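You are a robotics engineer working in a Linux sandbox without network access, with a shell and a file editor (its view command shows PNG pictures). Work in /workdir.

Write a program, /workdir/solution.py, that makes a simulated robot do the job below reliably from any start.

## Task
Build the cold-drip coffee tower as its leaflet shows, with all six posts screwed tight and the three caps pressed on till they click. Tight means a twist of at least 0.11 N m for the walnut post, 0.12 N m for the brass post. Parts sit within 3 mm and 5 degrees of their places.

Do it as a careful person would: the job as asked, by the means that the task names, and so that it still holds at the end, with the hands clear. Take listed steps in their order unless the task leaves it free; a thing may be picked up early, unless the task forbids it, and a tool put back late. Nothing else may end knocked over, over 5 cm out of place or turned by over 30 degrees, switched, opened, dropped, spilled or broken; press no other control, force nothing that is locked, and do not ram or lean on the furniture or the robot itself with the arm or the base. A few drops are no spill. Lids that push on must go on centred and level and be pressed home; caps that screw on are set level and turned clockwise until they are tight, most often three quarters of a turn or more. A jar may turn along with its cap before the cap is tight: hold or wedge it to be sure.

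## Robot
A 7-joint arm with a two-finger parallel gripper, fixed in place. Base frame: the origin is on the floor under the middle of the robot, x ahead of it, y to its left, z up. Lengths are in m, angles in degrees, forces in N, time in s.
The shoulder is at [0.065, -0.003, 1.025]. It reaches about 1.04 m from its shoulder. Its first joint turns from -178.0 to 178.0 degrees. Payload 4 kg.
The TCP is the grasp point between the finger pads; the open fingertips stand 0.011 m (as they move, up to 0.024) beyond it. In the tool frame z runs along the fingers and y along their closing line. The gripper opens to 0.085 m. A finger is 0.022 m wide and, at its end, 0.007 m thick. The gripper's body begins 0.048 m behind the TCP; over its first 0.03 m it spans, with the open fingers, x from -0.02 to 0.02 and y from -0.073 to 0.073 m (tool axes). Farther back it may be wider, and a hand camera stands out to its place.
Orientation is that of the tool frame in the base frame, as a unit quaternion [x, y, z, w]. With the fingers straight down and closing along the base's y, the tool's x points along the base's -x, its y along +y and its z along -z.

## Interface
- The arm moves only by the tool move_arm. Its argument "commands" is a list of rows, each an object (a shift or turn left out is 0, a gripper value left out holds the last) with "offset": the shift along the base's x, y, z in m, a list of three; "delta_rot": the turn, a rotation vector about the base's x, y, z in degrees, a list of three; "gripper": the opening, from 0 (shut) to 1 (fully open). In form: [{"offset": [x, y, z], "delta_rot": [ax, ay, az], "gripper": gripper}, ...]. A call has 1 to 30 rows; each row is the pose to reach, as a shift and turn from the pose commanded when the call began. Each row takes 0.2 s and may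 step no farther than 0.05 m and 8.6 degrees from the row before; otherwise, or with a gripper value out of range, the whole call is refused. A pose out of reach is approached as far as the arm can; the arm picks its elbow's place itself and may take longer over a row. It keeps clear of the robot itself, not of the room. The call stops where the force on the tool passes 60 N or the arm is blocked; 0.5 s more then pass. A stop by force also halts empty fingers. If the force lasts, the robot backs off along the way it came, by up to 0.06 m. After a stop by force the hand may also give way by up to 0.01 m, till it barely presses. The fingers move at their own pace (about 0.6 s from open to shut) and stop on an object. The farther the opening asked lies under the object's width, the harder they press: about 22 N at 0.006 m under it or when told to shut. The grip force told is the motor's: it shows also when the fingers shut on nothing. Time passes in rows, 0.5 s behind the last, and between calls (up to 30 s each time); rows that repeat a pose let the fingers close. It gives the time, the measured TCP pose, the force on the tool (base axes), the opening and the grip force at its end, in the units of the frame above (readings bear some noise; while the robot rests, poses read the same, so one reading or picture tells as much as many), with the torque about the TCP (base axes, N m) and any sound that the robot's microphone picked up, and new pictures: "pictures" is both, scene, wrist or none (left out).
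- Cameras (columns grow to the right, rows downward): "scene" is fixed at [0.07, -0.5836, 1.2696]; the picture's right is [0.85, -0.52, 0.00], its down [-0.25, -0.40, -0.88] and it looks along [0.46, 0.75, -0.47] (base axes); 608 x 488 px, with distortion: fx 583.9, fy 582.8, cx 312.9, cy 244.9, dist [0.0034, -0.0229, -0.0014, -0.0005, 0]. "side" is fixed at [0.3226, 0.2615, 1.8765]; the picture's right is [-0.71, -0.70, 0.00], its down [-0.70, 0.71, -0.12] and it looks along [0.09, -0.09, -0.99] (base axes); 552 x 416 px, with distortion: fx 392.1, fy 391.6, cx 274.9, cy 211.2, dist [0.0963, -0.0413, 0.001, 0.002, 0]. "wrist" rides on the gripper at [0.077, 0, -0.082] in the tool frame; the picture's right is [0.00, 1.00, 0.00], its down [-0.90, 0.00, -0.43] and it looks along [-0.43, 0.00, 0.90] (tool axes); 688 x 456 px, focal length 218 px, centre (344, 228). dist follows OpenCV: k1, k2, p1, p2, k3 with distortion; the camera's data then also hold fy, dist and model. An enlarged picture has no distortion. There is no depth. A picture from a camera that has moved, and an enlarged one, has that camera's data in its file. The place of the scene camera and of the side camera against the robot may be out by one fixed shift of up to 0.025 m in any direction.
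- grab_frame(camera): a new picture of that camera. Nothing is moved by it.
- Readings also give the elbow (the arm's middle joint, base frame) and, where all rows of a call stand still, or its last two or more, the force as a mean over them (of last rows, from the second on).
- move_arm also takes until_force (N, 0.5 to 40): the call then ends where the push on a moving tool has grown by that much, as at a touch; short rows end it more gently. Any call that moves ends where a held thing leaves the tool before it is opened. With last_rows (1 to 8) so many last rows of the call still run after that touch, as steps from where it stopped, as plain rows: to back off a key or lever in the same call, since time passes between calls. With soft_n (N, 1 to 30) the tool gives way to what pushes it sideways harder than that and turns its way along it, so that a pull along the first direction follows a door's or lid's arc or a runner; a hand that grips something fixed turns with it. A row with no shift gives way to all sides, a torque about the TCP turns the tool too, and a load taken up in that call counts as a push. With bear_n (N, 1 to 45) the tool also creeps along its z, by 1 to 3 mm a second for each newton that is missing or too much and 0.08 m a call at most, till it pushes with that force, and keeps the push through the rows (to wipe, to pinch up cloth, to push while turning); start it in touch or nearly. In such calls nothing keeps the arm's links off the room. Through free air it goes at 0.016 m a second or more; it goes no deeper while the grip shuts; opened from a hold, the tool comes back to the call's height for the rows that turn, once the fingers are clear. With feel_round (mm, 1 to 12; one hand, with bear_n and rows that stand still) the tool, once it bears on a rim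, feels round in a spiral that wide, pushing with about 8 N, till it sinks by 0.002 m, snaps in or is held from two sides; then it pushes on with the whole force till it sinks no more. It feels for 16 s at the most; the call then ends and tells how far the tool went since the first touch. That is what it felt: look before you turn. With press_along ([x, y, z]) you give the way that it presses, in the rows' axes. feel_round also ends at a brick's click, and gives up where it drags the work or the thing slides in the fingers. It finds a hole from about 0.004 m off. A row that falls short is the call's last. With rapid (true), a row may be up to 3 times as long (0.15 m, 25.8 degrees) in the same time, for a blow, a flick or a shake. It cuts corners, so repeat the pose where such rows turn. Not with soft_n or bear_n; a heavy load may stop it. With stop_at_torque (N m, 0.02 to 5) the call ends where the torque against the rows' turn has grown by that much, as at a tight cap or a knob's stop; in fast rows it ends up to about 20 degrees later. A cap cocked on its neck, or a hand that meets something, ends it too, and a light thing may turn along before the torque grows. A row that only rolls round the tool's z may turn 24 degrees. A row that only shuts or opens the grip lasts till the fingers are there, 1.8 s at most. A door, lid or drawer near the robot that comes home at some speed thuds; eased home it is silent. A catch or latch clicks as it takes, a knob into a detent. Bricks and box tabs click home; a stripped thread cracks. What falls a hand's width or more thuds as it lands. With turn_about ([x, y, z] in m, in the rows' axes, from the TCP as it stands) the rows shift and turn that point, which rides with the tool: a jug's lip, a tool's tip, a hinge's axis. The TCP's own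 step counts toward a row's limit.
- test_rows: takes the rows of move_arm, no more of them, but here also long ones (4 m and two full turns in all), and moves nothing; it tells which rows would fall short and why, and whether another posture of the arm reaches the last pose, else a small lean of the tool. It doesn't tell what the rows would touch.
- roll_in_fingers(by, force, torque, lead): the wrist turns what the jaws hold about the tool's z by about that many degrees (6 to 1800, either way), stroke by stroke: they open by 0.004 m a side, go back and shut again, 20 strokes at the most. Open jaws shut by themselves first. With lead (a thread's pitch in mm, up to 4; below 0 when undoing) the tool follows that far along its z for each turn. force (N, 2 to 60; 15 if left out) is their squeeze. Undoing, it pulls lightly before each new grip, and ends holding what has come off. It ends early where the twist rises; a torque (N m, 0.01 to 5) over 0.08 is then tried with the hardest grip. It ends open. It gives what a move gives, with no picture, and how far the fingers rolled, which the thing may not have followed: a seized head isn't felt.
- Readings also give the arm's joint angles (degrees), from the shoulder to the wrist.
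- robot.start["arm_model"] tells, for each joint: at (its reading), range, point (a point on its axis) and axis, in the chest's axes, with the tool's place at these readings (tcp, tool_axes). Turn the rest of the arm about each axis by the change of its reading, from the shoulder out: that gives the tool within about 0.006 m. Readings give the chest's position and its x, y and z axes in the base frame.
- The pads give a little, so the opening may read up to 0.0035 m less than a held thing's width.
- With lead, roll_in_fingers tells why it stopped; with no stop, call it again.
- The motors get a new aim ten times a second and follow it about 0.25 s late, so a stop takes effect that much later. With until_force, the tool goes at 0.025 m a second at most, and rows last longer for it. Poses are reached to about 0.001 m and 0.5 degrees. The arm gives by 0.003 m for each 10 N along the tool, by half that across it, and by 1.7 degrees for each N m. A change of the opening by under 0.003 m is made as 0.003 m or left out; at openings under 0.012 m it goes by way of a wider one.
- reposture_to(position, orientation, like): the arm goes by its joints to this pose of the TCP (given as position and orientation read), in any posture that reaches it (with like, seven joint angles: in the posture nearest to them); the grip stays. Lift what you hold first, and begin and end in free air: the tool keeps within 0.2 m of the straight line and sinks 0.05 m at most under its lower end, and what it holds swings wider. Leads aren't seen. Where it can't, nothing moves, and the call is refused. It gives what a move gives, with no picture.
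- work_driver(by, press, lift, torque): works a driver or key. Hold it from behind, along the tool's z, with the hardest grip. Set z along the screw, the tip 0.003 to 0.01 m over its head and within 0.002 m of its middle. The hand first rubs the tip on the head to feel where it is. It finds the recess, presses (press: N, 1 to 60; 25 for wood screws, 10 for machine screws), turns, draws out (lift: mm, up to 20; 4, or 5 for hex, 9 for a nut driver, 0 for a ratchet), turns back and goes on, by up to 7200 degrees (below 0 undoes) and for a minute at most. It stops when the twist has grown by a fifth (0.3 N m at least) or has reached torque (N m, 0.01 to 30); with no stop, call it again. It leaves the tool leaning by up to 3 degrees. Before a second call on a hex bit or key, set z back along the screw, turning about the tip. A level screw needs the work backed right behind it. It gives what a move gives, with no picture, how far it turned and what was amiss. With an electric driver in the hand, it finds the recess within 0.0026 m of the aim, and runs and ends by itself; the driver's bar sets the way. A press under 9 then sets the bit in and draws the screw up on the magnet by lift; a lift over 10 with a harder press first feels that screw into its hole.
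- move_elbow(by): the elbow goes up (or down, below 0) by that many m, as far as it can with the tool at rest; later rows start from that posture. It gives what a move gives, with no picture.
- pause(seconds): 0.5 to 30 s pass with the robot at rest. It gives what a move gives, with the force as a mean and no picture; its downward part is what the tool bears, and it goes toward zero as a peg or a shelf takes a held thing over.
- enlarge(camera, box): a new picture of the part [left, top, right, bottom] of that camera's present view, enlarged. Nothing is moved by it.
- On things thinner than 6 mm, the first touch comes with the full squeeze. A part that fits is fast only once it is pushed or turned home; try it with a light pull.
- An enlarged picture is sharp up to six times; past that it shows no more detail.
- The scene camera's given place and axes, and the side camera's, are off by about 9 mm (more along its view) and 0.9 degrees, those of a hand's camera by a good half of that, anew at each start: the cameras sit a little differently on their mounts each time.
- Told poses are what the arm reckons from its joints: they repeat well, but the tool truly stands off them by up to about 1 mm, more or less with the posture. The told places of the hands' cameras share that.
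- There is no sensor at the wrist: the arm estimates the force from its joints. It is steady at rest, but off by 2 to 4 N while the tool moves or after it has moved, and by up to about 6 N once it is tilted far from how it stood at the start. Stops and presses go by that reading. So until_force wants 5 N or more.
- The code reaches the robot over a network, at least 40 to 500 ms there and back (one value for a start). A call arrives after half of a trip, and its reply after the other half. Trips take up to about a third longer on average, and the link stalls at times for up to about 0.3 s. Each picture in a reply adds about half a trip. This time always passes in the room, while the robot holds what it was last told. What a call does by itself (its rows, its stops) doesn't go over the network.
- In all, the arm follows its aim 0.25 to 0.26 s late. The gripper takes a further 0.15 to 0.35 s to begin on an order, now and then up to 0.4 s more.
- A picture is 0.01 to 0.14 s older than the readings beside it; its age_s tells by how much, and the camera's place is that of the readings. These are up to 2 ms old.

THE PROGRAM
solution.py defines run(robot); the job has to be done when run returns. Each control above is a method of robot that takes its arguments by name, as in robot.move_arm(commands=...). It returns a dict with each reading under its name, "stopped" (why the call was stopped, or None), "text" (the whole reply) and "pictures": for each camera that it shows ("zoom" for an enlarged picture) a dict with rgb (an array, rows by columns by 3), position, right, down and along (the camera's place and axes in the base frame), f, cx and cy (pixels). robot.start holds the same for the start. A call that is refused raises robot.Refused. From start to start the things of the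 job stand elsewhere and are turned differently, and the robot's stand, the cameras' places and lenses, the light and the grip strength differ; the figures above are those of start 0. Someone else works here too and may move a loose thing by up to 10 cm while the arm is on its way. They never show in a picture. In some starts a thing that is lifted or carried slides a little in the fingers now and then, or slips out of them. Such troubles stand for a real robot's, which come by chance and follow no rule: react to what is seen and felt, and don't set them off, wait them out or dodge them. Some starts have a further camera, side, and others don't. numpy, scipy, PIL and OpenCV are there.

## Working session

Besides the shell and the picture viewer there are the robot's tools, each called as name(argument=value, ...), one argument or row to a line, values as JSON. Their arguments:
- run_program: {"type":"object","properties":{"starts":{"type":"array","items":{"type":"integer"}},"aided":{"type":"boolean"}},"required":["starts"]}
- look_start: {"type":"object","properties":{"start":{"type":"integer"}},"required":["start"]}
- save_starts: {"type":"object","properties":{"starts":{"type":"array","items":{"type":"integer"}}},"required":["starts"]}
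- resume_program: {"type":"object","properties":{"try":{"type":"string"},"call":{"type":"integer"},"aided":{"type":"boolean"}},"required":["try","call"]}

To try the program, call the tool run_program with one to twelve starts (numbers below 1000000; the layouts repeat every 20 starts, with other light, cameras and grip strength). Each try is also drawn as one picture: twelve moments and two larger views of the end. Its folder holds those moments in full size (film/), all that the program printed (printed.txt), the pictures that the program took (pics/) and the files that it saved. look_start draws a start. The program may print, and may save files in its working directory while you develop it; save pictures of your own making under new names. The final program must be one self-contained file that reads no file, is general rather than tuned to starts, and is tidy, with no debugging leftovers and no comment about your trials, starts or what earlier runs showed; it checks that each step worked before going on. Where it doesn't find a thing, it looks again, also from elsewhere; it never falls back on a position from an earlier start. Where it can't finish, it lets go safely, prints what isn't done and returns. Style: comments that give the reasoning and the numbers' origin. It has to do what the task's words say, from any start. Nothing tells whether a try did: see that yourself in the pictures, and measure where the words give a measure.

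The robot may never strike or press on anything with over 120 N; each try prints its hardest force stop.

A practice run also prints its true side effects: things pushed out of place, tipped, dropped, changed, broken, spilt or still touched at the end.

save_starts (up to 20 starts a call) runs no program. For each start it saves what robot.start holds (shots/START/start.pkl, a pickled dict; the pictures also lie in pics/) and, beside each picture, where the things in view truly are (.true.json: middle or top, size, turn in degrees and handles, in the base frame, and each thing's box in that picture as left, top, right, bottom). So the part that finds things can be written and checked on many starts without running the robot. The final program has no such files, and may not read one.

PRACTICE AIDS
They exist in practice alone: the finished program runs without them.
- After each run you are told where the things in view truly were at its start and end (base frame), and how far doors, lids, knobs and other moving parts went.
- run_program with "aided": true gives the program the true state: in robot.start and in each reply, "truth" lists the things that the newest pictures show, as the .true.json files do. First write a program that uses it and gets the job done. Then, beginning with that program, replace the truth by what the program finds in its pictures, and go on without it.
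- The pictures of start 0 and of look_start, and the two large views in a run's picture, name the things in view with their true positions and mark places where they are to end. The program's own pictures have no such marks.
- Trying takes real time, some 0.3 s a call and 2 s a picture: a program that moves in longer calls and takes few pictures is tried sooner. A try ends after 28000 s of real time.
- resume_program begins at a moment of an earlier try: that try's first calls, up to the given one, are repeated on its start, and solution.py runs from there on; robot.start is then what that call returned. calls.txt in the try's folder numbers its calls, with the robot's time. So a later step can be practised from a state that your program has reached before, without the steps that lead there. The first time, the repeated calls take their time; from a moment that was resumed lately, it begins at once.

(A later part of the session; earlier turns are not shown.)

View /workdir/pics/a.png

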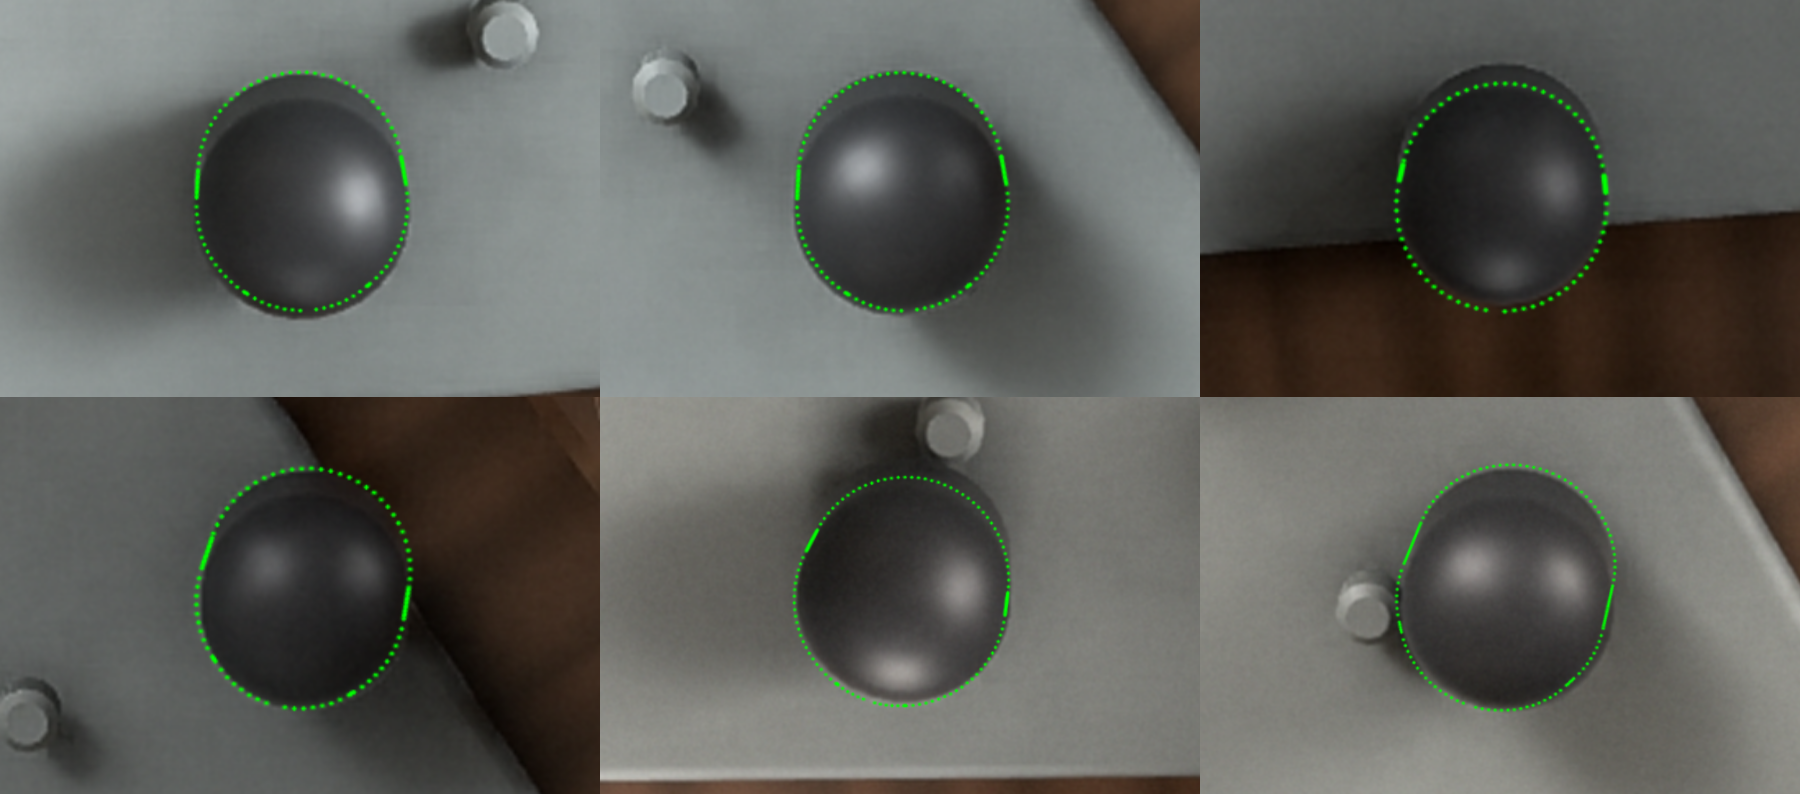

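```bash
cd /workdir && diff -r src /tmp/src_run015; cat dev/t31.py; cat dev/t32.py; wc -l src/*
```

```text
diff -r src/f_job.py /tmp/src_run015/f_job.py
185,201c185,187
<         def rate(trial):
<             # The arm's told pose errs by a mm either way, so each view may shift the trial a little.
<             copies = {view: trial.shifted() for view in views}
<             for view, copy in copies.items():
<                 fit([view], {copy: freedom((1, 1, 0), 0, 2)}, others, start=2.5)
<             trial.foot = np.mean([copy.foot for copy in copies.values()], 0)
<             discord = max(norm(copy.foot - trial.foot) for copy in copies.values()) / (3 * MM)
<             # A cup's closed end has a plainer outline that also matches its open end, so it counts
<             # too how many edges a trial explains beyond the quarter that it would hit by chance.
<             edges = sum((edge_hits([view], copy, others) - 0.25).sum() for view, copy in copies.items())
<             return (np.mean([match([view], copy, others) for view, copy in copies.items()]) * max(1, edges)
<                     * np.exp(-discord ** 2) * (trial.bottom > room.table - 4 * MM))
< 
<         room, shape, views = self.room, thing.shape, []
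<         others = [other for other in room.things() if other is not thing]
<         for pose in room.viewpoints(thing, self.arm.lens):
<             self.travel(pose, GRIPS[shape].opening)
---
>         views, others = [], [other for other in self.room.things() if other is not thing]
>         for pose in self.room.viewpoints(thing, self.arm.lens):
>             self.travel(pose, GRIPS[thing.shape].opening)
203,216c189,200
<         if views:
<             # A cap is too small for the overview to tell even roughly how it lies.
<             flat = [pose for spot in room.supports(thing)[:2] for pose in resting_poses(shape, spot, shape.tilts)
<                     if shape is CAP or abs(pose.axis @ thing.axis) > 0.9]
<             leaning = [trial.shifted() for trial in [thing, thing] + flat]
<             leaning[1].move(0, 180 * thing.axes[:, 0])      # end for end
<             for trial in flat:
<                 fit(views, {trial: freedom((2, 2, 0), 0, 15)}, others, start=2.5)
<             for trial in leaning:
<                 settle(views, trial, others)
<             # Lying flat is much the likelier, and a freer fit gains a little by its freedom alone.
<             best = max(flat + leaning, key=lambda trial: rate(trial) * (1.25 if trial in flat else 1))
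<             thing.foot, thing.axes = best.foot, best.axes
<             self.rest(views, thing)
---
>         shape, spots = thing.shape, self.room.supports(thing)
>         trials = [thing.shifted(), thing.shifted()]
>         trials[1].move(0, 180 * thing.axes[:, 0])           # end for end
>         for spot in spots[:2]:
>             trials += [pose for pose in resting_poses(shape, spot, shape.tilts)
>                        if shape is CAP or abs(pose.axis @ thing.axis) > 0.9]
>         # A cup's closed end has a plainer outline that also matches its open end, so it counts too
>         # how many edges a trial explains beyond the quarter that it would hit by chance.
>         best = max(trials, key=lambda trial: settle(views, trial, others)
>                    * max(1, (edge_hits(views, trial, others) - 0.25).sum()))
>         thing.foot, thing.axes = best.foot, best.axes
>         self.rest(views, thing)
from vw import *
np.set_printoptions(precision=1)
for d in sys.argv[1:]:
    d='/workdir/runs/'+d; V=views(d); ks=[k for k in V if V[k].tag=='inspect']; groups=[]
    for k in ks:
        if groups and k-groups[-1][-1]<=3 and len(groups[-1])<2: groups[-1].append(k)
        else: groups.append([k])
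    for g in groups:
        j=job_at(d,g[0],V); vs=[V[k] for k in g]; it=iter(vs)
        t=min(j.room.loose,key=lambda t:sum(norm(v.project(t.middle)-[344,228]) for v in vs)); t0=t.shifted()
        old=[u for u in state(vs[-1],'after')[0] if u.shape is t.shape and norm(u.middle-t.middle)<.03]
        j.room.viewpoints=lambda *a:vs; j.travel=lambda *a:None; j.close_up=lambda *a,**k:next(it); j.arm=type('A',(),dict(lens=0)); c=time.time()
        try: j.inspect(t); ok=''
        except Trouble: ok='REFUTED'
        K=j.room.things(); f=lambda u:f'{u.middle*1e3} t{u.tilt:.0f} h{heading_of(u.axis):.0f} m{match(vs,u,[k for k in K if k is not t]):.2f}'
        o=min(old,key=lambda u:norm(u.middle-t.middle)) if old else None
        same=o and norm(o.middle-t.middle)<1.5*MM and angle_between(o.axis,t.axis)<3
        print(d[-7:],g[0],t.shape.name,f'same t{t.tilt:.0f} m{match(vs,t,K):.2f}/{match(vs,o,[k for k in K if k is not t]):.2f}' if same else f"old {o and f(o)} new {f(t)}",ok,f'{time.time()-c:.0f}s',flush=True)
from vw import *
np.set_printoptions(precision=1); ims=[]
for d,a in (('014_start99',512),('014_start95',308),('015_start112',274)):
    V=views('/workdir/runs/'+d); vs=[V[k] for k in V if a<=k<=a+3 and V[k].tag=='inspect']; L,tw,h=state(vs[-1],'after'); t=min([u for u in L if u.shape is CAP],key=lambda t:sum(norm(v.project(t.middle)-[344,228]) for v in vs)); K=[u for u in L if u is not t]+tw.parts
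    print(d,[v.eye*1e3-t.middle*1e3 for v in vs]); tab=vs[0].meta['before']['table']
    for z in (8,10,12,14,16):
        p=Thing(CAP,t.middle*FLAT+UP*(tab+z*MM)); fit(vs,{p:freedom((2,2,0),0,15)},K,start=2.5); C=[p.shifted() for v in vs]
        for v,c in zip(vs,C): fit([v],{c:freedom((1,1,0),0,2)},K,start=2.5)
        print(z,f'joint {match(vs,p,K):.2f} apart {norm(C[0].foot-C[-1].foot)*1e3:.1f}',[f'{match([v],c,K):.2f} {(edge_hits([v],c,K)-.25).sum():.0f}' for v,c in zip(vs,C)])
    for v in vs:
        u=v.project(t.middle).astype(int); r=int(.018/v.pixel_size(t.middle)); im=np.pad(draw(v,[t],K,2),((600,600),(600,600),(0,0))); u=u*2+600
        ims.append(cv2.resize(im[u[1]-2*r:u[1]+2*r,u[0]-3*r:u[0]+3*r],(600,398)))
sheet(ims,cols=3,w=600)
   68 src/a_head.py
  223 src/b_shapes.py
  402 src/c_see.py
  281 src/d_arm.py
  396 src/e_plan.py
  516 src/f_job.py
 1886 total
```

```bash
cd /workdir && cat src/a_head.py src/b_shapes.py src/c_see.py
```

```text
"""Build the cold-drip coffee tower that the leaflet shows.

Every part is a solid of revolution, so one tool serves for all seeing: a part's outline is
laid on the edges in the wrist camera's pictures.  That finds the parts, calibrates the camera,
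tells how a part sits in the fingers and checks each finished step.  Lengths are in m and angles
in degrees, but for the tables of shapes, which are in mm.
"""
import functools
import itertools

import cv2
import numpy as np
from scipy import ndimage
from scipy.spatial import KDTree
from scipy.spatial.transform import Rotation

MM = 1e-3
UP = np.array([0.0, 0.0, 1.0])
FLAT = np.array([1.0, 1.0, 0.0])


class Trouble(Exception):
    """A step did not work; its caller looks again and tries anew, or gives up."""


# ---------------------------------------------------------------------------- geometry

def norm(v):
    return np.linalg.norm(v, axis=-1)


def unit(v):
    v = np.asarray(v, float)
    return v / np.maximum(norm(v), 1e-12)[..., None]


def wrap(angle, period=360):
    return (angle + period / 2) % period - period / 2


def turn(vector):
    """The matrix of a rotation vector."""
    return Rotation.from_rotvec(vector, degrees=True).as_matrix()


def turn_of(matrix):
    """The rotation vector of a matrix."""
    return Rotation.from_matrix(matrix).as_rotvec(degrees=True)


def level(heading):
    """The level unit vector(s) of a heading."""
    a = np.radians(heading)
    return np.stack([np.cos(a), np.sin(a), 0 * a], -1)


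def heading_of(v):
    return np.degrees(np.arctan2(v[1], v[0]))


def angle_between(a, b):
    return np.degrees(np.arctan2(norm(np.cross(a, b)), a @ b))


def swing(a, b):
    """The rotation vector that takes direction a to b by the shortest way."""
    return unit(np.cross(a, b)) * angle_between(a, b)


# ---------------------------------------------------------------------------- the parts

class Shape:
    """A solid of revolution.  Its profile runs from the foot outwards, up and back to the axis
    in rows of radius, height and the paint of the face that begins there."""

    def __init__(self, name, profile, fallen=(), trio=None):
        self.name, self.trio, self.tilts = name, trio, (0, *fallen)
        self.profile = np.array([row[:2] for row in profile], float) * MM
        self.paints = [row[2] for row in profile[:-1]]
        self.steps = np.diff(self.profile, axis=0)
        self.radius, self.height = self.profile.max(0)
        self.size = np.hypot(2 * self.radius, self.height)
        # A rim shows where the profile bends sharply or the paint changes.
        way = unit(self.steps)
        self.rims = [i for i in range(len(way)) if self.profile[i, 0] > 0
                     and (i == 0 or way[i] @ way[i - 1] < 0.8 or self.paints[i] != self.paints[i - 1])]

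    def depth(self, tilt):
        """How far the lowest point lies under the middle at this tilt."""
        r, z = self.profile.T
        a = np.radians(tilt)
        return (r * np.sin(a) - (z - self.height / 2) * np.cos(a)).max()

    def hides(self, points, eye):
        """Which points the solid hides from the eye; both are in the solid's own frame."""
        ray = unit(eye - points)[:, None]
        p = points[:, None]
        (r0, z0), (dr, dz) = self.profile[:-1].T, self.steps.T
        # Each face is a cone, dz * r = dz * r0 + dr * (z - z0): a quadratic along the ray.
        offset, slope = dz * r0 + dr * (p[..., 2] - z0), dr * ray[..., 2]
        a = dz ** 2 * (ray[..., :2] ** 2).sum(-1) - slope ** 2 + 1e-18
        b = dz ** 2 * (p * ray)[..., :2].sum(-1) - offset * slope
        c = dz ** 2 * (p[..., :2] ** 2).sum(-1) - offset ** 2
        square = np.where(dz == 0, 0, b * b - a * c)
        hidden = np.zeros(len(points), bool)
        for sign in (-1, 1):
            t = (sign * np.sqrt(np.abs(square)) - b) / a
            hit = p + t[..., None] * ray
            along = ((norm(hit[..., :2]) - r0) * dr + (hit[..., 2] - z0) * dz) / (dr ** 2 + dz ** 2)
            hidden |= ((square >= 0) & (t > 0.5 * MM) & (along > 0) & (along < 1)
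                       & ((offset + slope * t) * dz >= 0)).any(1)
        return hidden

    def outline(self, eye, spacing):
        """Points and tangents of the rims and silhouettes for an eye in the solid's frame."""
        points, tangents = [], []
        for r, z in self.profile[self.rims]:
            count = max(10, int(2 * np.pi * r / spacing))
            around = np.arange(count) * 360 / count
            points.append(r * level(around) + z * UP)
            tangents.append(level(around + 90))
        bearing, last = heading_of(eye), None
        for i, ((r, z), (dr, dz)) in enumerate(zip(self.profile, self.steps)):
            if dz < 0:
                continue
            # The face looks at the eye up to this angle either side of the eye's bearing.
            cosine = (r * dz + dr * (eye[2] - z)) / (dz * norm(eye[:2]) + 1e-12)
            edge = np.degrees(np.arccos(np.clip(cosine, -1, 1)))
            for side in (-1, 1):
                if 0 < edge < 180:
                    count = max(1, int(np.hypot(dr, dz) / spacing))
                    share = (np.arange(count)[:, None] + 0.5) / count
                    out = level(bearing + side * edge)
                    points.append(r * out + z * UP + share * (dr * out + dz * UP))
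                    tangents.append(np.tile(unit(dr * out + dz * UP), (count, 1)))
                if last is not None and i not in self.rims:     # a dome: on along the soft rim
                    count = int(np.radians(abs(edge - last)) * r / spacing)
                    around = bearing + side * np.linspace(last, edge, count + 2)[1:-1]
                    points.append(r * level(around) + z * UP)
                    tangents.append(level(around + 90))
            last = edge
        return np.concatenate(points), np.concatenate(tangents)

    @functools.cache
    def skin(self, spacing):
        """Points spread over the faces, with their outward normals and paints."""
        points, normals, paints = [], [], []
        for (r, z), (dr, dz), paint in zip(self.profile, self.steps, self.paints):
            rings = max(1, round(np.hypot(dr, dz) / spacing))
            for share in (np.arange(rings) + 0.5) / rings:
                count = max(5, round(2 * np.pi * (r + share * dr) / spacing))
                out = level((np.arange(count) + share * rings / 2) * 360 / count)
                points.append((r + share * dr) * out + (z + share * dz) * UP)
                normals.append(unit(dz * out - dr * UP))
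                paints += [paint] * count
        return np.concatenate(points), np.concatenate(normals), np.array(paints)


# The parts' sizes, measured in calibrated close-up pictures.  "fallen" are the tilts at which a
# profile lies firmly on a flat top; "trio" stands three times on the circle of the posts.
POST_CIRCLE = 61 * MM
STUD = Shape("stud", [(3.5, 22, "brass"), (3.5, 34, "brass"), (0, 34)])
HOLE = Shape("hole", [(4.8, 10, None), (0, 10)])
BASE = Shape("base", [(0, 0, "wood"), (84.8, 0, "wood"), (84.8, 19.5, "wood"), (83.6, 22, "wood"),
                      (33.7, 22, "brass"), (33.7, 26, "brass"), (29.7, 26, "brass"),
                      (29.7, 22, "wood"), (0, 22)], trio=STUD)
SHELF = Shape("shelf", [(26.05, 0, "wood"), (76.8, 0, "wood"), (76.8, 10, "wood"),
                        (26.05, 10, "wood"), (26.05, 0)], trio=HOLE)
BEAKER = Shape("beaker", [(0, 0, "glass"), (29, 0, "glass"), (29, 30, "blue"), (29, 43.5, "glass"),
                          (29, 70, "glass"), (25.9, 70, "glass"), (25.9, 5, "glass"), (0, 5)],
               fallen=(90, 180))
LID = Shape("beaker lid", [(10.8, 0, "blue"), (25, 0, "blue"), (25, 7, "blue"), (29, 7, "blue"),
                           (29, 17, "blue"), (10.8, 17, None), (10.8, 0)], fallen=(90, 180))
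CUP = Shape("filter cup", [(0, 0, "steel"), (24.9, 0, "steel"), (24.9, 26, "steel"),
                           (31, 26, "steel"), (31, 29, "steel"), (24.9, 29, "steel"),
                           (24.9, 70, "steel"), (22, 70, "steel"), (22, 5, "steel"), (0, 5)],
            fallen=(76, 98, 180))
SCREEN = Shape("drip screen", [(0, 0, "white"), (21.1, 0, "white"), (21.1, 4, "white"),
                               (5.9, 4, "white"), (5.9, 82.5, "white"), (0, 82.5)], fallen=(101,))
JAR = Shape("jar", [(0, 0, "brass"), (14, 0, "brass"), (14, 16, "amber"), (25, 29, "amber"),
                    (25, 40, "brass"), (31, 40, "brass"), (31, 43.5, "brass"), (27.9, 43.5, "amber"),
                    (27.9, 95, "amber"), (25.1, 95, "amber"), (25.1, 43.5, "amber"), (0, 43.5)],
            fallen=(67, 180))
JAR_LID = Shape("jar lid", [(0, 0, "wood"), (24.5, 0, "wood"), (24.5, 7, "wood"), (28.9, 7, "wood"),
                            (28.9, 15, "wood"), (26.9, 17.2, "wood"), (8, 17.2, "brass"),
                            (8, 30, "brass"), (6, 32, "brass"), (0, 32)], fallen=(90, 146))
WALNUT_POST = Shape("walnut post", [(0, 0, "wood"), (11.7, 0, "wood"), (11.7, 108, "wood"),
                                    (3.5, 108, "brass"), (3.5, 130.5, "brass"), (0, 130.5)], fallen=(90,))
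BRASS_POST = Shape("brass post", [(0, 0, "brass"), (8.65, 0, "brass"), (8.65, 105, "brass"),
                                  (3.4, 105, "brass"), (3.4, 123, "brass"), (0, 123)], fallen=(90,))
CAP = Shape("cap", [(0, 12, "black"), (4.2, 12, "black"), (4.2, 0, "black"), (9.35, 0, "black"),
                    (9.35, 12, "black"), (8.6, 15.5, "black"), (6.6, 18.3, "black"),
                    (3.6, 20, "black"), (0, 20)], fallen=(90, 180))


class Thing:
    """A shape at a pose: the middle of its foot, and its axes (z runs from foot to top)."""

    def __init__(self, shape, foot, axes=np.eye(3)):
        self.shape, self.foot, self.axes = shape, np.array(foot, float), np.array(axes)

    @classmethod
    def resting(cls, shape, spot, tilt=0, heading=0):
        """The shape on a flat top, its middle over the spot and its top end towards the heading."""
        axes = turn(UP * heading) @ turn([0, tilt, 0])
        return cls(shape, spot + UP * shape.depth(tilt) - axes[:, 2] * shape.height / 2, axes)

    @property
    def axis(self):
        return self.axes[:, 2]

    @property
    def middle(self):
        return self.foot + self.axis * self.shape.height / 2

    @property
    def tilt(self):
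        return angle_between(self.axis, UP)

    @property
    def bottom(self):
        return self.middle[2] - self.shape.depth(self.tilt)

    def shifted(self, shift=0.0):
        return Thing(self.shape, self.foot + shift, self.axes)

    def rolled(self, angle):
        return Thing(self.shape, self.foot, self.axes @ turn(UP * angle))

    def skin(self):
        """Points on the surface, closer together than a finger is thick."""
        return np.concatenate([piece.world(piece.shape.skin(4 * MM)[0]) for piece in self.pieces()])

    def local(self, points):
        return (points - self.foot) @ self.axes

    def world(self, points):
        return self.foot + points @ self.axes.T

    def move(self, shift, rotation, about=None):
        """Turn the thing about a point (its middle, if none is given) and shift it."""
        about = self.middle if about is None else about
        self.foot = about + turn(rotation) @ (self.foot - about) + shift
        self.axes = turn(rotation) @ self.axes

    def pieces(self):
        """The thing itself and its three studs or holes."""
        places = self.world(POST_CIRCLE * level(np.arange(3) * 120)) if self.shape.trio else []
        return [self] + [Thing(self.shape.trio, place, self.axes) for place in places]

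    def distance(self, points):
        """How far points are from the thing, taken as solid (negative inside)."""
        q = self.local(points)
        r, z = norm(q[..., :2])[..., None], q[..., 2:]
        (r0, z0), (dr, dz) = self.shape.profile[:-1].T, self.shape.steps.T
        out, along = r - np.maximum(r0, r0 + dr), np.abs(z - z0 - dz / 2) - dz / 2
        each = np.hypot(np.maximum(out, 0), np.maximum(along, 0)) + np.minimum(np.maximum(out, along), 0)
        return each[..., dz > 0].min(-1)

    def hides(self, points, eye):
        hidden = np.zeros(len(points), bool)
        near = norm(np.cross(self.middle - eye, unit(points - eye))) < self.shape.size / 2
        if near.any():
            hidden[near] = self.shape.hides(self.local(points[near]), self.local(eye))
        return hidden


class Tower:
    """The base and all that is built on it, which moves as one."""

    shape = BASE

    def __init__(self, parts=()):
        self.parts = list(parts)

    @property
    def middle(self):
        return self.parts[0].middle

    def pieces(self):
        """What tells the tower's place; the screen does not, since it may lean in its cup."""
        return [piece for part in self.parts if part.shape is not SCREEN for piece in part.pieces()]

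    def move(self, shift, rotation):
        about = self.middle
        for part in self.parts:
            part.move(shift, rotation, about)

    def hides(self, points, eye):
        return np.any([part.hides(points, eye) for part in self.parts], 0)


# ---------------------------------------------------------------------------- seeing

# Each paint's log(red / green), log(green / blue) and log(green) against the table's wood, as
# middle and half-width of the range that it takes from shadow to highlight.
WOOD_COLOUR = np.array([120.0, 84.0, 64.0])
PAINTS = {"wood": ((0.31, 0.22, 0.0), (0.11, 0.14, 0.8)),
          "brass": ((0.24, 0.68, 0.2), (0.18, 0.3, 0.9)),
          "amber": ((0.3, 0.58, 0.55), (0.15, 0.28, 0.45)),
          "blue": ((-0.37, -0.43, 0.1), (0.22, 0.22, 0.8)),
          "glass": ((-0.04, -0.04, 0.85), (0.11, 0.09, 0.5)),
          "white": ((0.04, 0.01, 1.0), (0.1, 0.11, 0.45)),
          "steel": ((0.06, 0.01, -0.1), (0.11, 0.11, 0.75)),
          "black": ((0.04, -0.02, -0.6), (0.13, 0.12, 0.75)),
          "grey": ((0.02, 0.0, 0.5), (0.1, 0.12, 0.9))}


def edge_strength(slope, colour):
    """Wood grain changes by under 4 % a pixel and the parts' edges by more, in any light."""
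    contrast = (slope / (norm(colour) + 30)) ** 3
    return contrast / (contrast + 0.04 ** 3)


class Camera:
    """What has been learnt of the wrist camera: its shift and turn on the mount, in its own
    axes, and the gains that bring its colours to a common scale."""

    def __init__(self):
        self.shift, self.twist, self.gain = np.zeros(3), np.eye(3), np.ones(3)


class View:
    """One picture with its camera's pose."""

    def __init__(self, picture, camera, hand=None):
        self.camera, self.hand, self.rgb = camera, hand, picture["rgb"]
        # The told centre counts from the pixels' corner, numpy from their middle.
        self.focal, self.centre = picture["f"], np.array([picture["cx"], picture["cy"]]) - 0.5
        told = np.column_stack([picture[k] for k in ("right", "down", "along")])
        self.told_axes = Rotation.from_matrix(told).as_matrix()
        self.told_eye = np.array(picture["position"], float)
< truncated lines 333-425 >
...      points, tangents = [], []
        for piece in thing.pieces():
            p, t = piece.shape.outline(piece.local(self.eye), spacing)
            points.append(piece.world(p))
            tangents.append(t @ piece.axes.T)
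        points, tangents = np.concatenate(points), np.concatenate(tangents)
        seen = self.sees(points, [thing] + [o for o in others if o is not thing])
        points, tangents = points[seen], tangents[seen]
        way = unit(self.project(points + 0.1 * MM * tangents) - self.project(points))
        return points, way[:, ::-1] * [1, -1]

    def edges(self, points, normals, reach):
        """Offsets (pixels) and strengths (0 to 1) of the edges met along each normal."""
        steps = np.arange(-np.ceil(reach) - 1, np.ceil(reach) + 1.1, 0.5)
        line = self.project(points)[:, None] + steps[:, None] * normals[:, None]
        sideways = normals[:, None, ::-1] * [1, -1]
        colours = sum(cv2.remap(self.smooth, (line + k * sideways).astype(np.float32), None,
                                cv2.INTER_LINEAR, borderMode=cv2.BORDER_REPLICATE)
                      for k in (-1.5, 0, 1.5)) / 3
        slope = norm(colours[:, 2:] - colours[:, :-2])
        before, here, after = slope[:, :-2], slope[:, 1:-1], slope[:, 2:]
        offsets = steps[2:-2] + 0.25 * (before - after) / np.minimum(before - 2 * here + after, -1e-6)
        peaks = (here > before) & (here >= after) & self.inside(line[:, 2:-2])
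        return np.where(peaks, offsets, 0), peaks * edge_strength(here, colours[:, 2:-2])


def freedom(shift, tilt=0.0, yaw=0.0, axes=np.eye(3)):
    """How far a fit may be expected to move a thing: shifts (mm) along the axes, turns about
    the first two and about the third.  The columns are twists of one standard deviation."""
    spread = np.r_[np.ones(3) * shift * MM, np.radians(np.r_[np.ones(2) * tilt, yaw])]
    return np.kron(np.eye(2), axes) * spread


def fit(views, free, others=(), start=3.0, calibrate=False):
    """Move things, given as {thing: freedom}, till their outlines lie on the pictures' edges.

    Each outline point is drawn to the edges within a window that narrows from `start` (mm) to
    a pixel.  With `calibrate` the camera's mount is adjusted too.  Sizes count as 2 % unsure, or
    a tenth of a millimetre of blur would be read as a millimetre of distance."""
    others = list(free) + [o for o in others if o not in free]
    sizes = slice(6 * len(free), 7 * len(free))
    count = 7 * len(free) + 6
    mount = freedom(5, 0.6, 0.6) * calibrate                # as the robot's description tells
    total, window = np.zeros(count), start * MM
    for window in list(window / 1.6 ** np.arange(np.log(start / 0.3) / np.log(1.6))) + [0.3 * MM] * 2:
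        terms = []
        for view in views:
            for i, (thing, give) in enumerate(free.items()):
                pixel = view.pixel_size(thing.middle)
                points, normals = view.outline(thing, others, max(3 * pixel, thing.shape.size / 60))
                if not len(points):
                    continue
                width = max(0.8, window / pixel)
                # How many pixels a point moves along its normal for each m that it moves in space.
                q = (points - view.eye) @ view.axes
                rate = np.c_[normals, -(normals * q[:, :2]).sum(1) / q[:, 2]] * view.focal / q[:, 2:]
                world = rate @ view.axes.T
                rows = np.zeros((len(points), count))
                rows[:, 6 * i:6 * i + 6] = np.c_[world, np.cross(points - thing.middle, world)] @ give
                rows[:, sizes.start + i] = 0.02 * (world * (points - thing.middle)).sum(1) * (not calibrate)
                rows[:, -6:] = -np.c_[rate, np.cross(q, rate)] @ mount
                terms.append((rows, *view.edges(points, normals, 2.5 * width), width))
        step = np.zeros(count)
        for _ in range(6):
            matrix, vector = np.eye(count), -total
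            for rows, offsets, strengths, width in terms:
                pull = strengths * np.exp(-0.5 * ((offsets - (rows @ step)[:, None]) / width) ** 2)
                aim = (pull * offsets).sum(1) / (pull.sum(1) + 1e-9)
                # Neighbours err alike, so a point counts as if it were two windows unsure.
                weight = pull.sum(1) / (pull.sum(1) + 0.3) / (2 * width) ** 2
                matrix = matrix + rows.T @ (rows * weight[:, None])
                vector = vector + rows.T @ (weight * aim)
            step = np.linalg.solve(matrix, vector)
        step[sizes] = 0
        total += step
        for i, (thing, give) in enumerate(free.items()):
            twist = give @ step[6 * i:6 * i + 6]
            thing.move(twist[:3], np.degrees(twist[3:]))
        if calibrate:
            camera, twist = views[0].camera, mount @ step[-6:]
            camera.shift = camera.shift + camera.twist @ twist[:3]
            camera.twist = camera.twist @ turn(np.degrees(twist[3:]))


def edge_hits(views, thing, others):
    """How well each point of the thing's visible outline lies on an edge, from 0 to 1."""
    hits = [np.zeros(0)]
    for view in views:
        pixel = view.pixel_size(thing.middle)
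        points, normals = view.outline(thing, list(others), 3 * pixel)
        if len(points):
            width = max(0.8, 0.4 * MM / pixel)
            offsets, strengths = view.edges(points, normals, 2 * width)
            best = (strengths * np.exp(-0.5 * (offsets / width) ** 2)).max(1)
            hits.append(best[view.inside(view.project(points))])
    return np.concatenate(hits)


def edge_match(views, thing, others=()):
    """The share of the thing's visible outline that lies on edges."""
    hits = edge_hits(views, thing, others)
    return hits.sum() / (len(hits) + 5)


def blend(shares):
    """One figure for a thing's several paints; the paint that agrees least counts most."""
    return (np.mean(shares, 0) + np.min(shares, 0)) / 2


def paint_match(views, thing, others=()):
    """How well the thing's faces have their paints."""
    likeness = {}
    for view in views:
        for paint, points in view.faces(thing, others, thing.shape.size / 25).items():
            values, inside = view.read(view.paint_map(paint), points)
            likeness.setdefault(paint, []).extend(values[inside].astype(float))
    return blend([np.mean(values) for values in likeness.values() if len(values) >= 5] or [0])


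def match(views, thing, others=()):
    """How well a thing explains the pictures, from 0 to 1."""
    return edge_match(views, thing, others) * np.sqrt(paint_match(views, thing, others))


def novelty(views, thing, others=()):
    """The share of the thing's faces that looks different from the earlier views."""
    values = [values[inside] for view in views if view.before
              for points in view.faces(thing, others, thing.shape.size / 12).values()
              for values, inside in [view.read(view.change_map(), points)]]
    return sum(v.sum(dtype=float) for v in values) / (sum(map(len, values)) + 5)


def scan(views, model, spots):
    """A rough match of the model when it is shifted by each of many spots.

    Within a tile of 8 cm a thing looks much the same, so one template serves for a tile.  Only a
    spot's three best views count, since something may stand in the way in the others."""
    scores = np.zeros((len(views), len(spots)))
    tile_of = np.unique(np.floor(spots / 0.08) @ [1, 1e2, 1e4], return_inverse=True)[1]
    for tile, (row, view) in itertools.product(range(tile_of.max() + 1), enumerate(views)):
        index = np.flatnonzero(tile_of == tile)
        centre = spots[index].mean(0)
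        thing = model.shifted(centre)
        if not view.inside(view.project(thing.middle), -20):
            continue
        shifts, shares = spots[index, None] - centre, [np.zeros(len(index))]
        faces = view.faces(thing, [], model.shape.size / 8)
        for paint, points in faces.items():
            values, inside = view.read(view.paint_map(paint), points[::1 + len(points) // 8] + shifts)
            shares.append((values * inside).sum(1, float) / (inside.sum(1) + 0.1))
        paint = blend(shares[1:] or shares) * view.inside(view.project(thing.middle + shifts[:, 0]))
        likely = paint > 0.45               # the edges cost more, so they are read only here
        if likely.any():
            points, normals = view.outline(thing, [], model.shape.size / 16)
            layers = np.round(np.degrees(np.arctan2(*normals.T[::-1])) / 22.5).astype(int) % 8
            values, inside = view.read(view.edge_map(), points + shifts[likely], layers)
            edges = (values * inside).sum(1, float) / (inside.sum(1) + 5)
            points = np.concatenate(list(faces.values()))
            change = view.read(view.change_map(), points[::1 + len(points) // 12] + shifts[likely])[0]
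            scores[row, index[likely]] = edges * np.sqrt(paint[likely]) * (0.5 + change.mean(1, float))
    return np.sort(scores, 0)[-3:].mean(0)


def overlaps(thing, others):
    """Whether the thing reaches so far into one of the others that both cannot be true.  It may
    well dip half way into the mouth of a hollow one."""
    core = thing.middle + 0.6 * (thing.world(thing.shape.skin(thing.shape.size / 6)[0]) - thing.middle)
    for other in others:
        hollow = other.shape in (BEAKER, CUP, JAR, SHELF) and other.shape is not thing.shape
        if (norm(other.middle - thing.middle) < (other.shape.size + thing.shape.size) / 2
                and (other.distance(core) < 0).mean() > (0.5 if hollow else 0.15)):
            return True
    return False


def resting_poses(shape, spot, tilts):
    """The shape over a spot at each tilt, in steps of heading that move its ends by 12 mm or less."""
    poses = []
    for tilt in tilts:
        count = max(8, int(np.pi * shape.size * np.sin(np.radians(tilt)) / 0.012)) if tilt % 180 else 1
        poses += [Thing.resting(shape, spot, tilt, heading) for heading in np.arange(count) * 360 / count]
    return poses


def any_poses(shape):
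    """The shape with its middle at the origin, turned every way.  A shelf's two sides are alike."""
    tilts = range(0, 75, 12) if shape.trio else range(0, 181, 18 if shape.size > 0.05 else 45)
    return [pose.shifted(-pose.middle) for pose in resting_poses(shape, np.zeros(3), tilts)]


def settle(views, thing, others):
    """Fit a roughly placed thing; the result is its match, lessened where one view alone shows it."""
    near = [view for view in views if view.inside(view.project(thing.middle))]
    if thing.shape.trio:
        fit(near, {thing: freedom(4)}, others, start=4)
        rest = [other for other in others if other is not thing]
        thing.axes = max((thing.rolled(yaw) for yaw in range(-60, 60, 3)),
                         key=lambda trial: edge_match(near, trial, rest)).axes
    fit(near, {thing: freedom(4, 6, 3, thing.axes)}, others, start=4)
    return match(near, thing, others) * (1 if len(near) >= min(2, len(views)) else 0.6)


def distinct(pairs, count, others):
    """The best few pairs of match and thing that can all be true together with the other things."""
    found = []
    for score, thing in sorted(pairs, key=lambda pair: -pair[0]):
        if len(found) < count and not overlaps(thing, list(others) + [t for _, t in found]):
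            found.append((score, thing))
    return found


def search(views, models, count, spots, others):
    """Up to `count` things that are one of the models shifted by one of the spots, best first, as
    pairs of match and thing.  Something new is likelier to be the part that is missed."""
    rough = []
    for model in models if len(spots) else []:
        scores = scan(views, model, spots)
        for _ in range(4 * count + 6):
            best = scores.argmax()
            rough.append((scores[best], model.shifted(spots[best])))
            scores[norm((spots - spots[best])[:, :2]) < model.shape.radius] = 0
    fine, starts = [], []
    for score, thing in sorted(rough, key=lambda pair: -pair[0]):
        if score < 0.08 or len(fine) > 2 * count + 2 * np.sqrt(len(models)):
            break
        # Three tries at one place are enough, or they would crowd out the other places.
        if sum(norm(start - thing.middle) < thing.shape.size / 3 for start in starts) < 3 + len(models) // 25:
            if not overlaps(thing, others):
                starts.append(thing.middle)
                fine.append((settle(views, thing, others) * (1 + novelty(views, thing, others) / 3), thing))
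    return distinct(fine, count, others)


def find_board(views, table):
    """Points that cover the leaflet's board, which the hand has to keep off.

    Its print is the only rich pattern over the table, so the features that two views share
    at some height lie on one plane, the board's."""
    sift, points = cv2.SIFT_create(), [np.zeros((0, 3))]
    features = [sift.detectAndCompute(cv2.cvtColor(view.rgb, cv2.COLOR_RGB2GRAY), None) for view in views]
    for (one, (keys1, looks1)), (two, (keys2, looks2)) in itertools.combinations(zip(views, features), 2):
        pairs = [best for best, second in cv2.BFMatcher().knnMatch(looks1, looks2, 2)
                 if best.distance < 0.7 * second.distance] if min(len(keys1), len(keys2)) > 1 else []
        if pairs:
            a = one.rays(np.array([keys1[m.queryIdx].pt for m in pairs]))
            b = two.rays(np.array([keys2[m.trainIdx].pt for m in pairs]))
            across, apart = np.cross(a, b), two.eye - one.eye
            crossing = one.eye + a * ((np.cross(apart, b) * across).sum(1) / norm(across) ** 2)[:, None]
            points.append(crossing[(np.abs(unit(across) @ apart) < 2 * MM) & (norm(across) > 0.1)])
    points = np.concatenate(points)
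    heights = points[:, 2] - table          # over the trays and the flat parts, and not beyond the table
    points = points[(heights > 0.035) & (heights < 0.35) & (norm(points[:, :2]) < 1.2)]
    on_board, dice = np.zeros(len(points), bool), np.random.default_rng(0)
    for _ in range(500 if len(points) > 20 else 0):
        a, b, c = dice.choice(points, 3, replace=False)
        normal = unit(np.cross(b - a, c - a))
        if 0.01 < abs(normal[2]) < 0.8:
            on_board = max(on_board, np.abs((points - a) @ normal) < 4 * MM, key=np.sum)
    if on_board.sum() < 20:
        return np.zeros((0, 3))
    centre = points[on_board].mean(0)
    normal = np.linalg.svd(points[on_board] - centre, full_matrices=False)[2][2]
    along = unit(np.cross(normal, UP))
    rise = np.cross(along, normal) / np.cross(along, normal)[2]
    # The print leaves a margin of up to 6 cm, and the board stands 0.27 m high.
    left, right = np.percentile((points[on_board] - centre) @ along, [2, 98]) + [-0.06, 0.06]
    return np.array([centre + s * along + (z - centre[2]) * rise for s in np.arange(left, right, 0.008)
                     for z in np.arange(table, table + 0.27, 0.008)])
```

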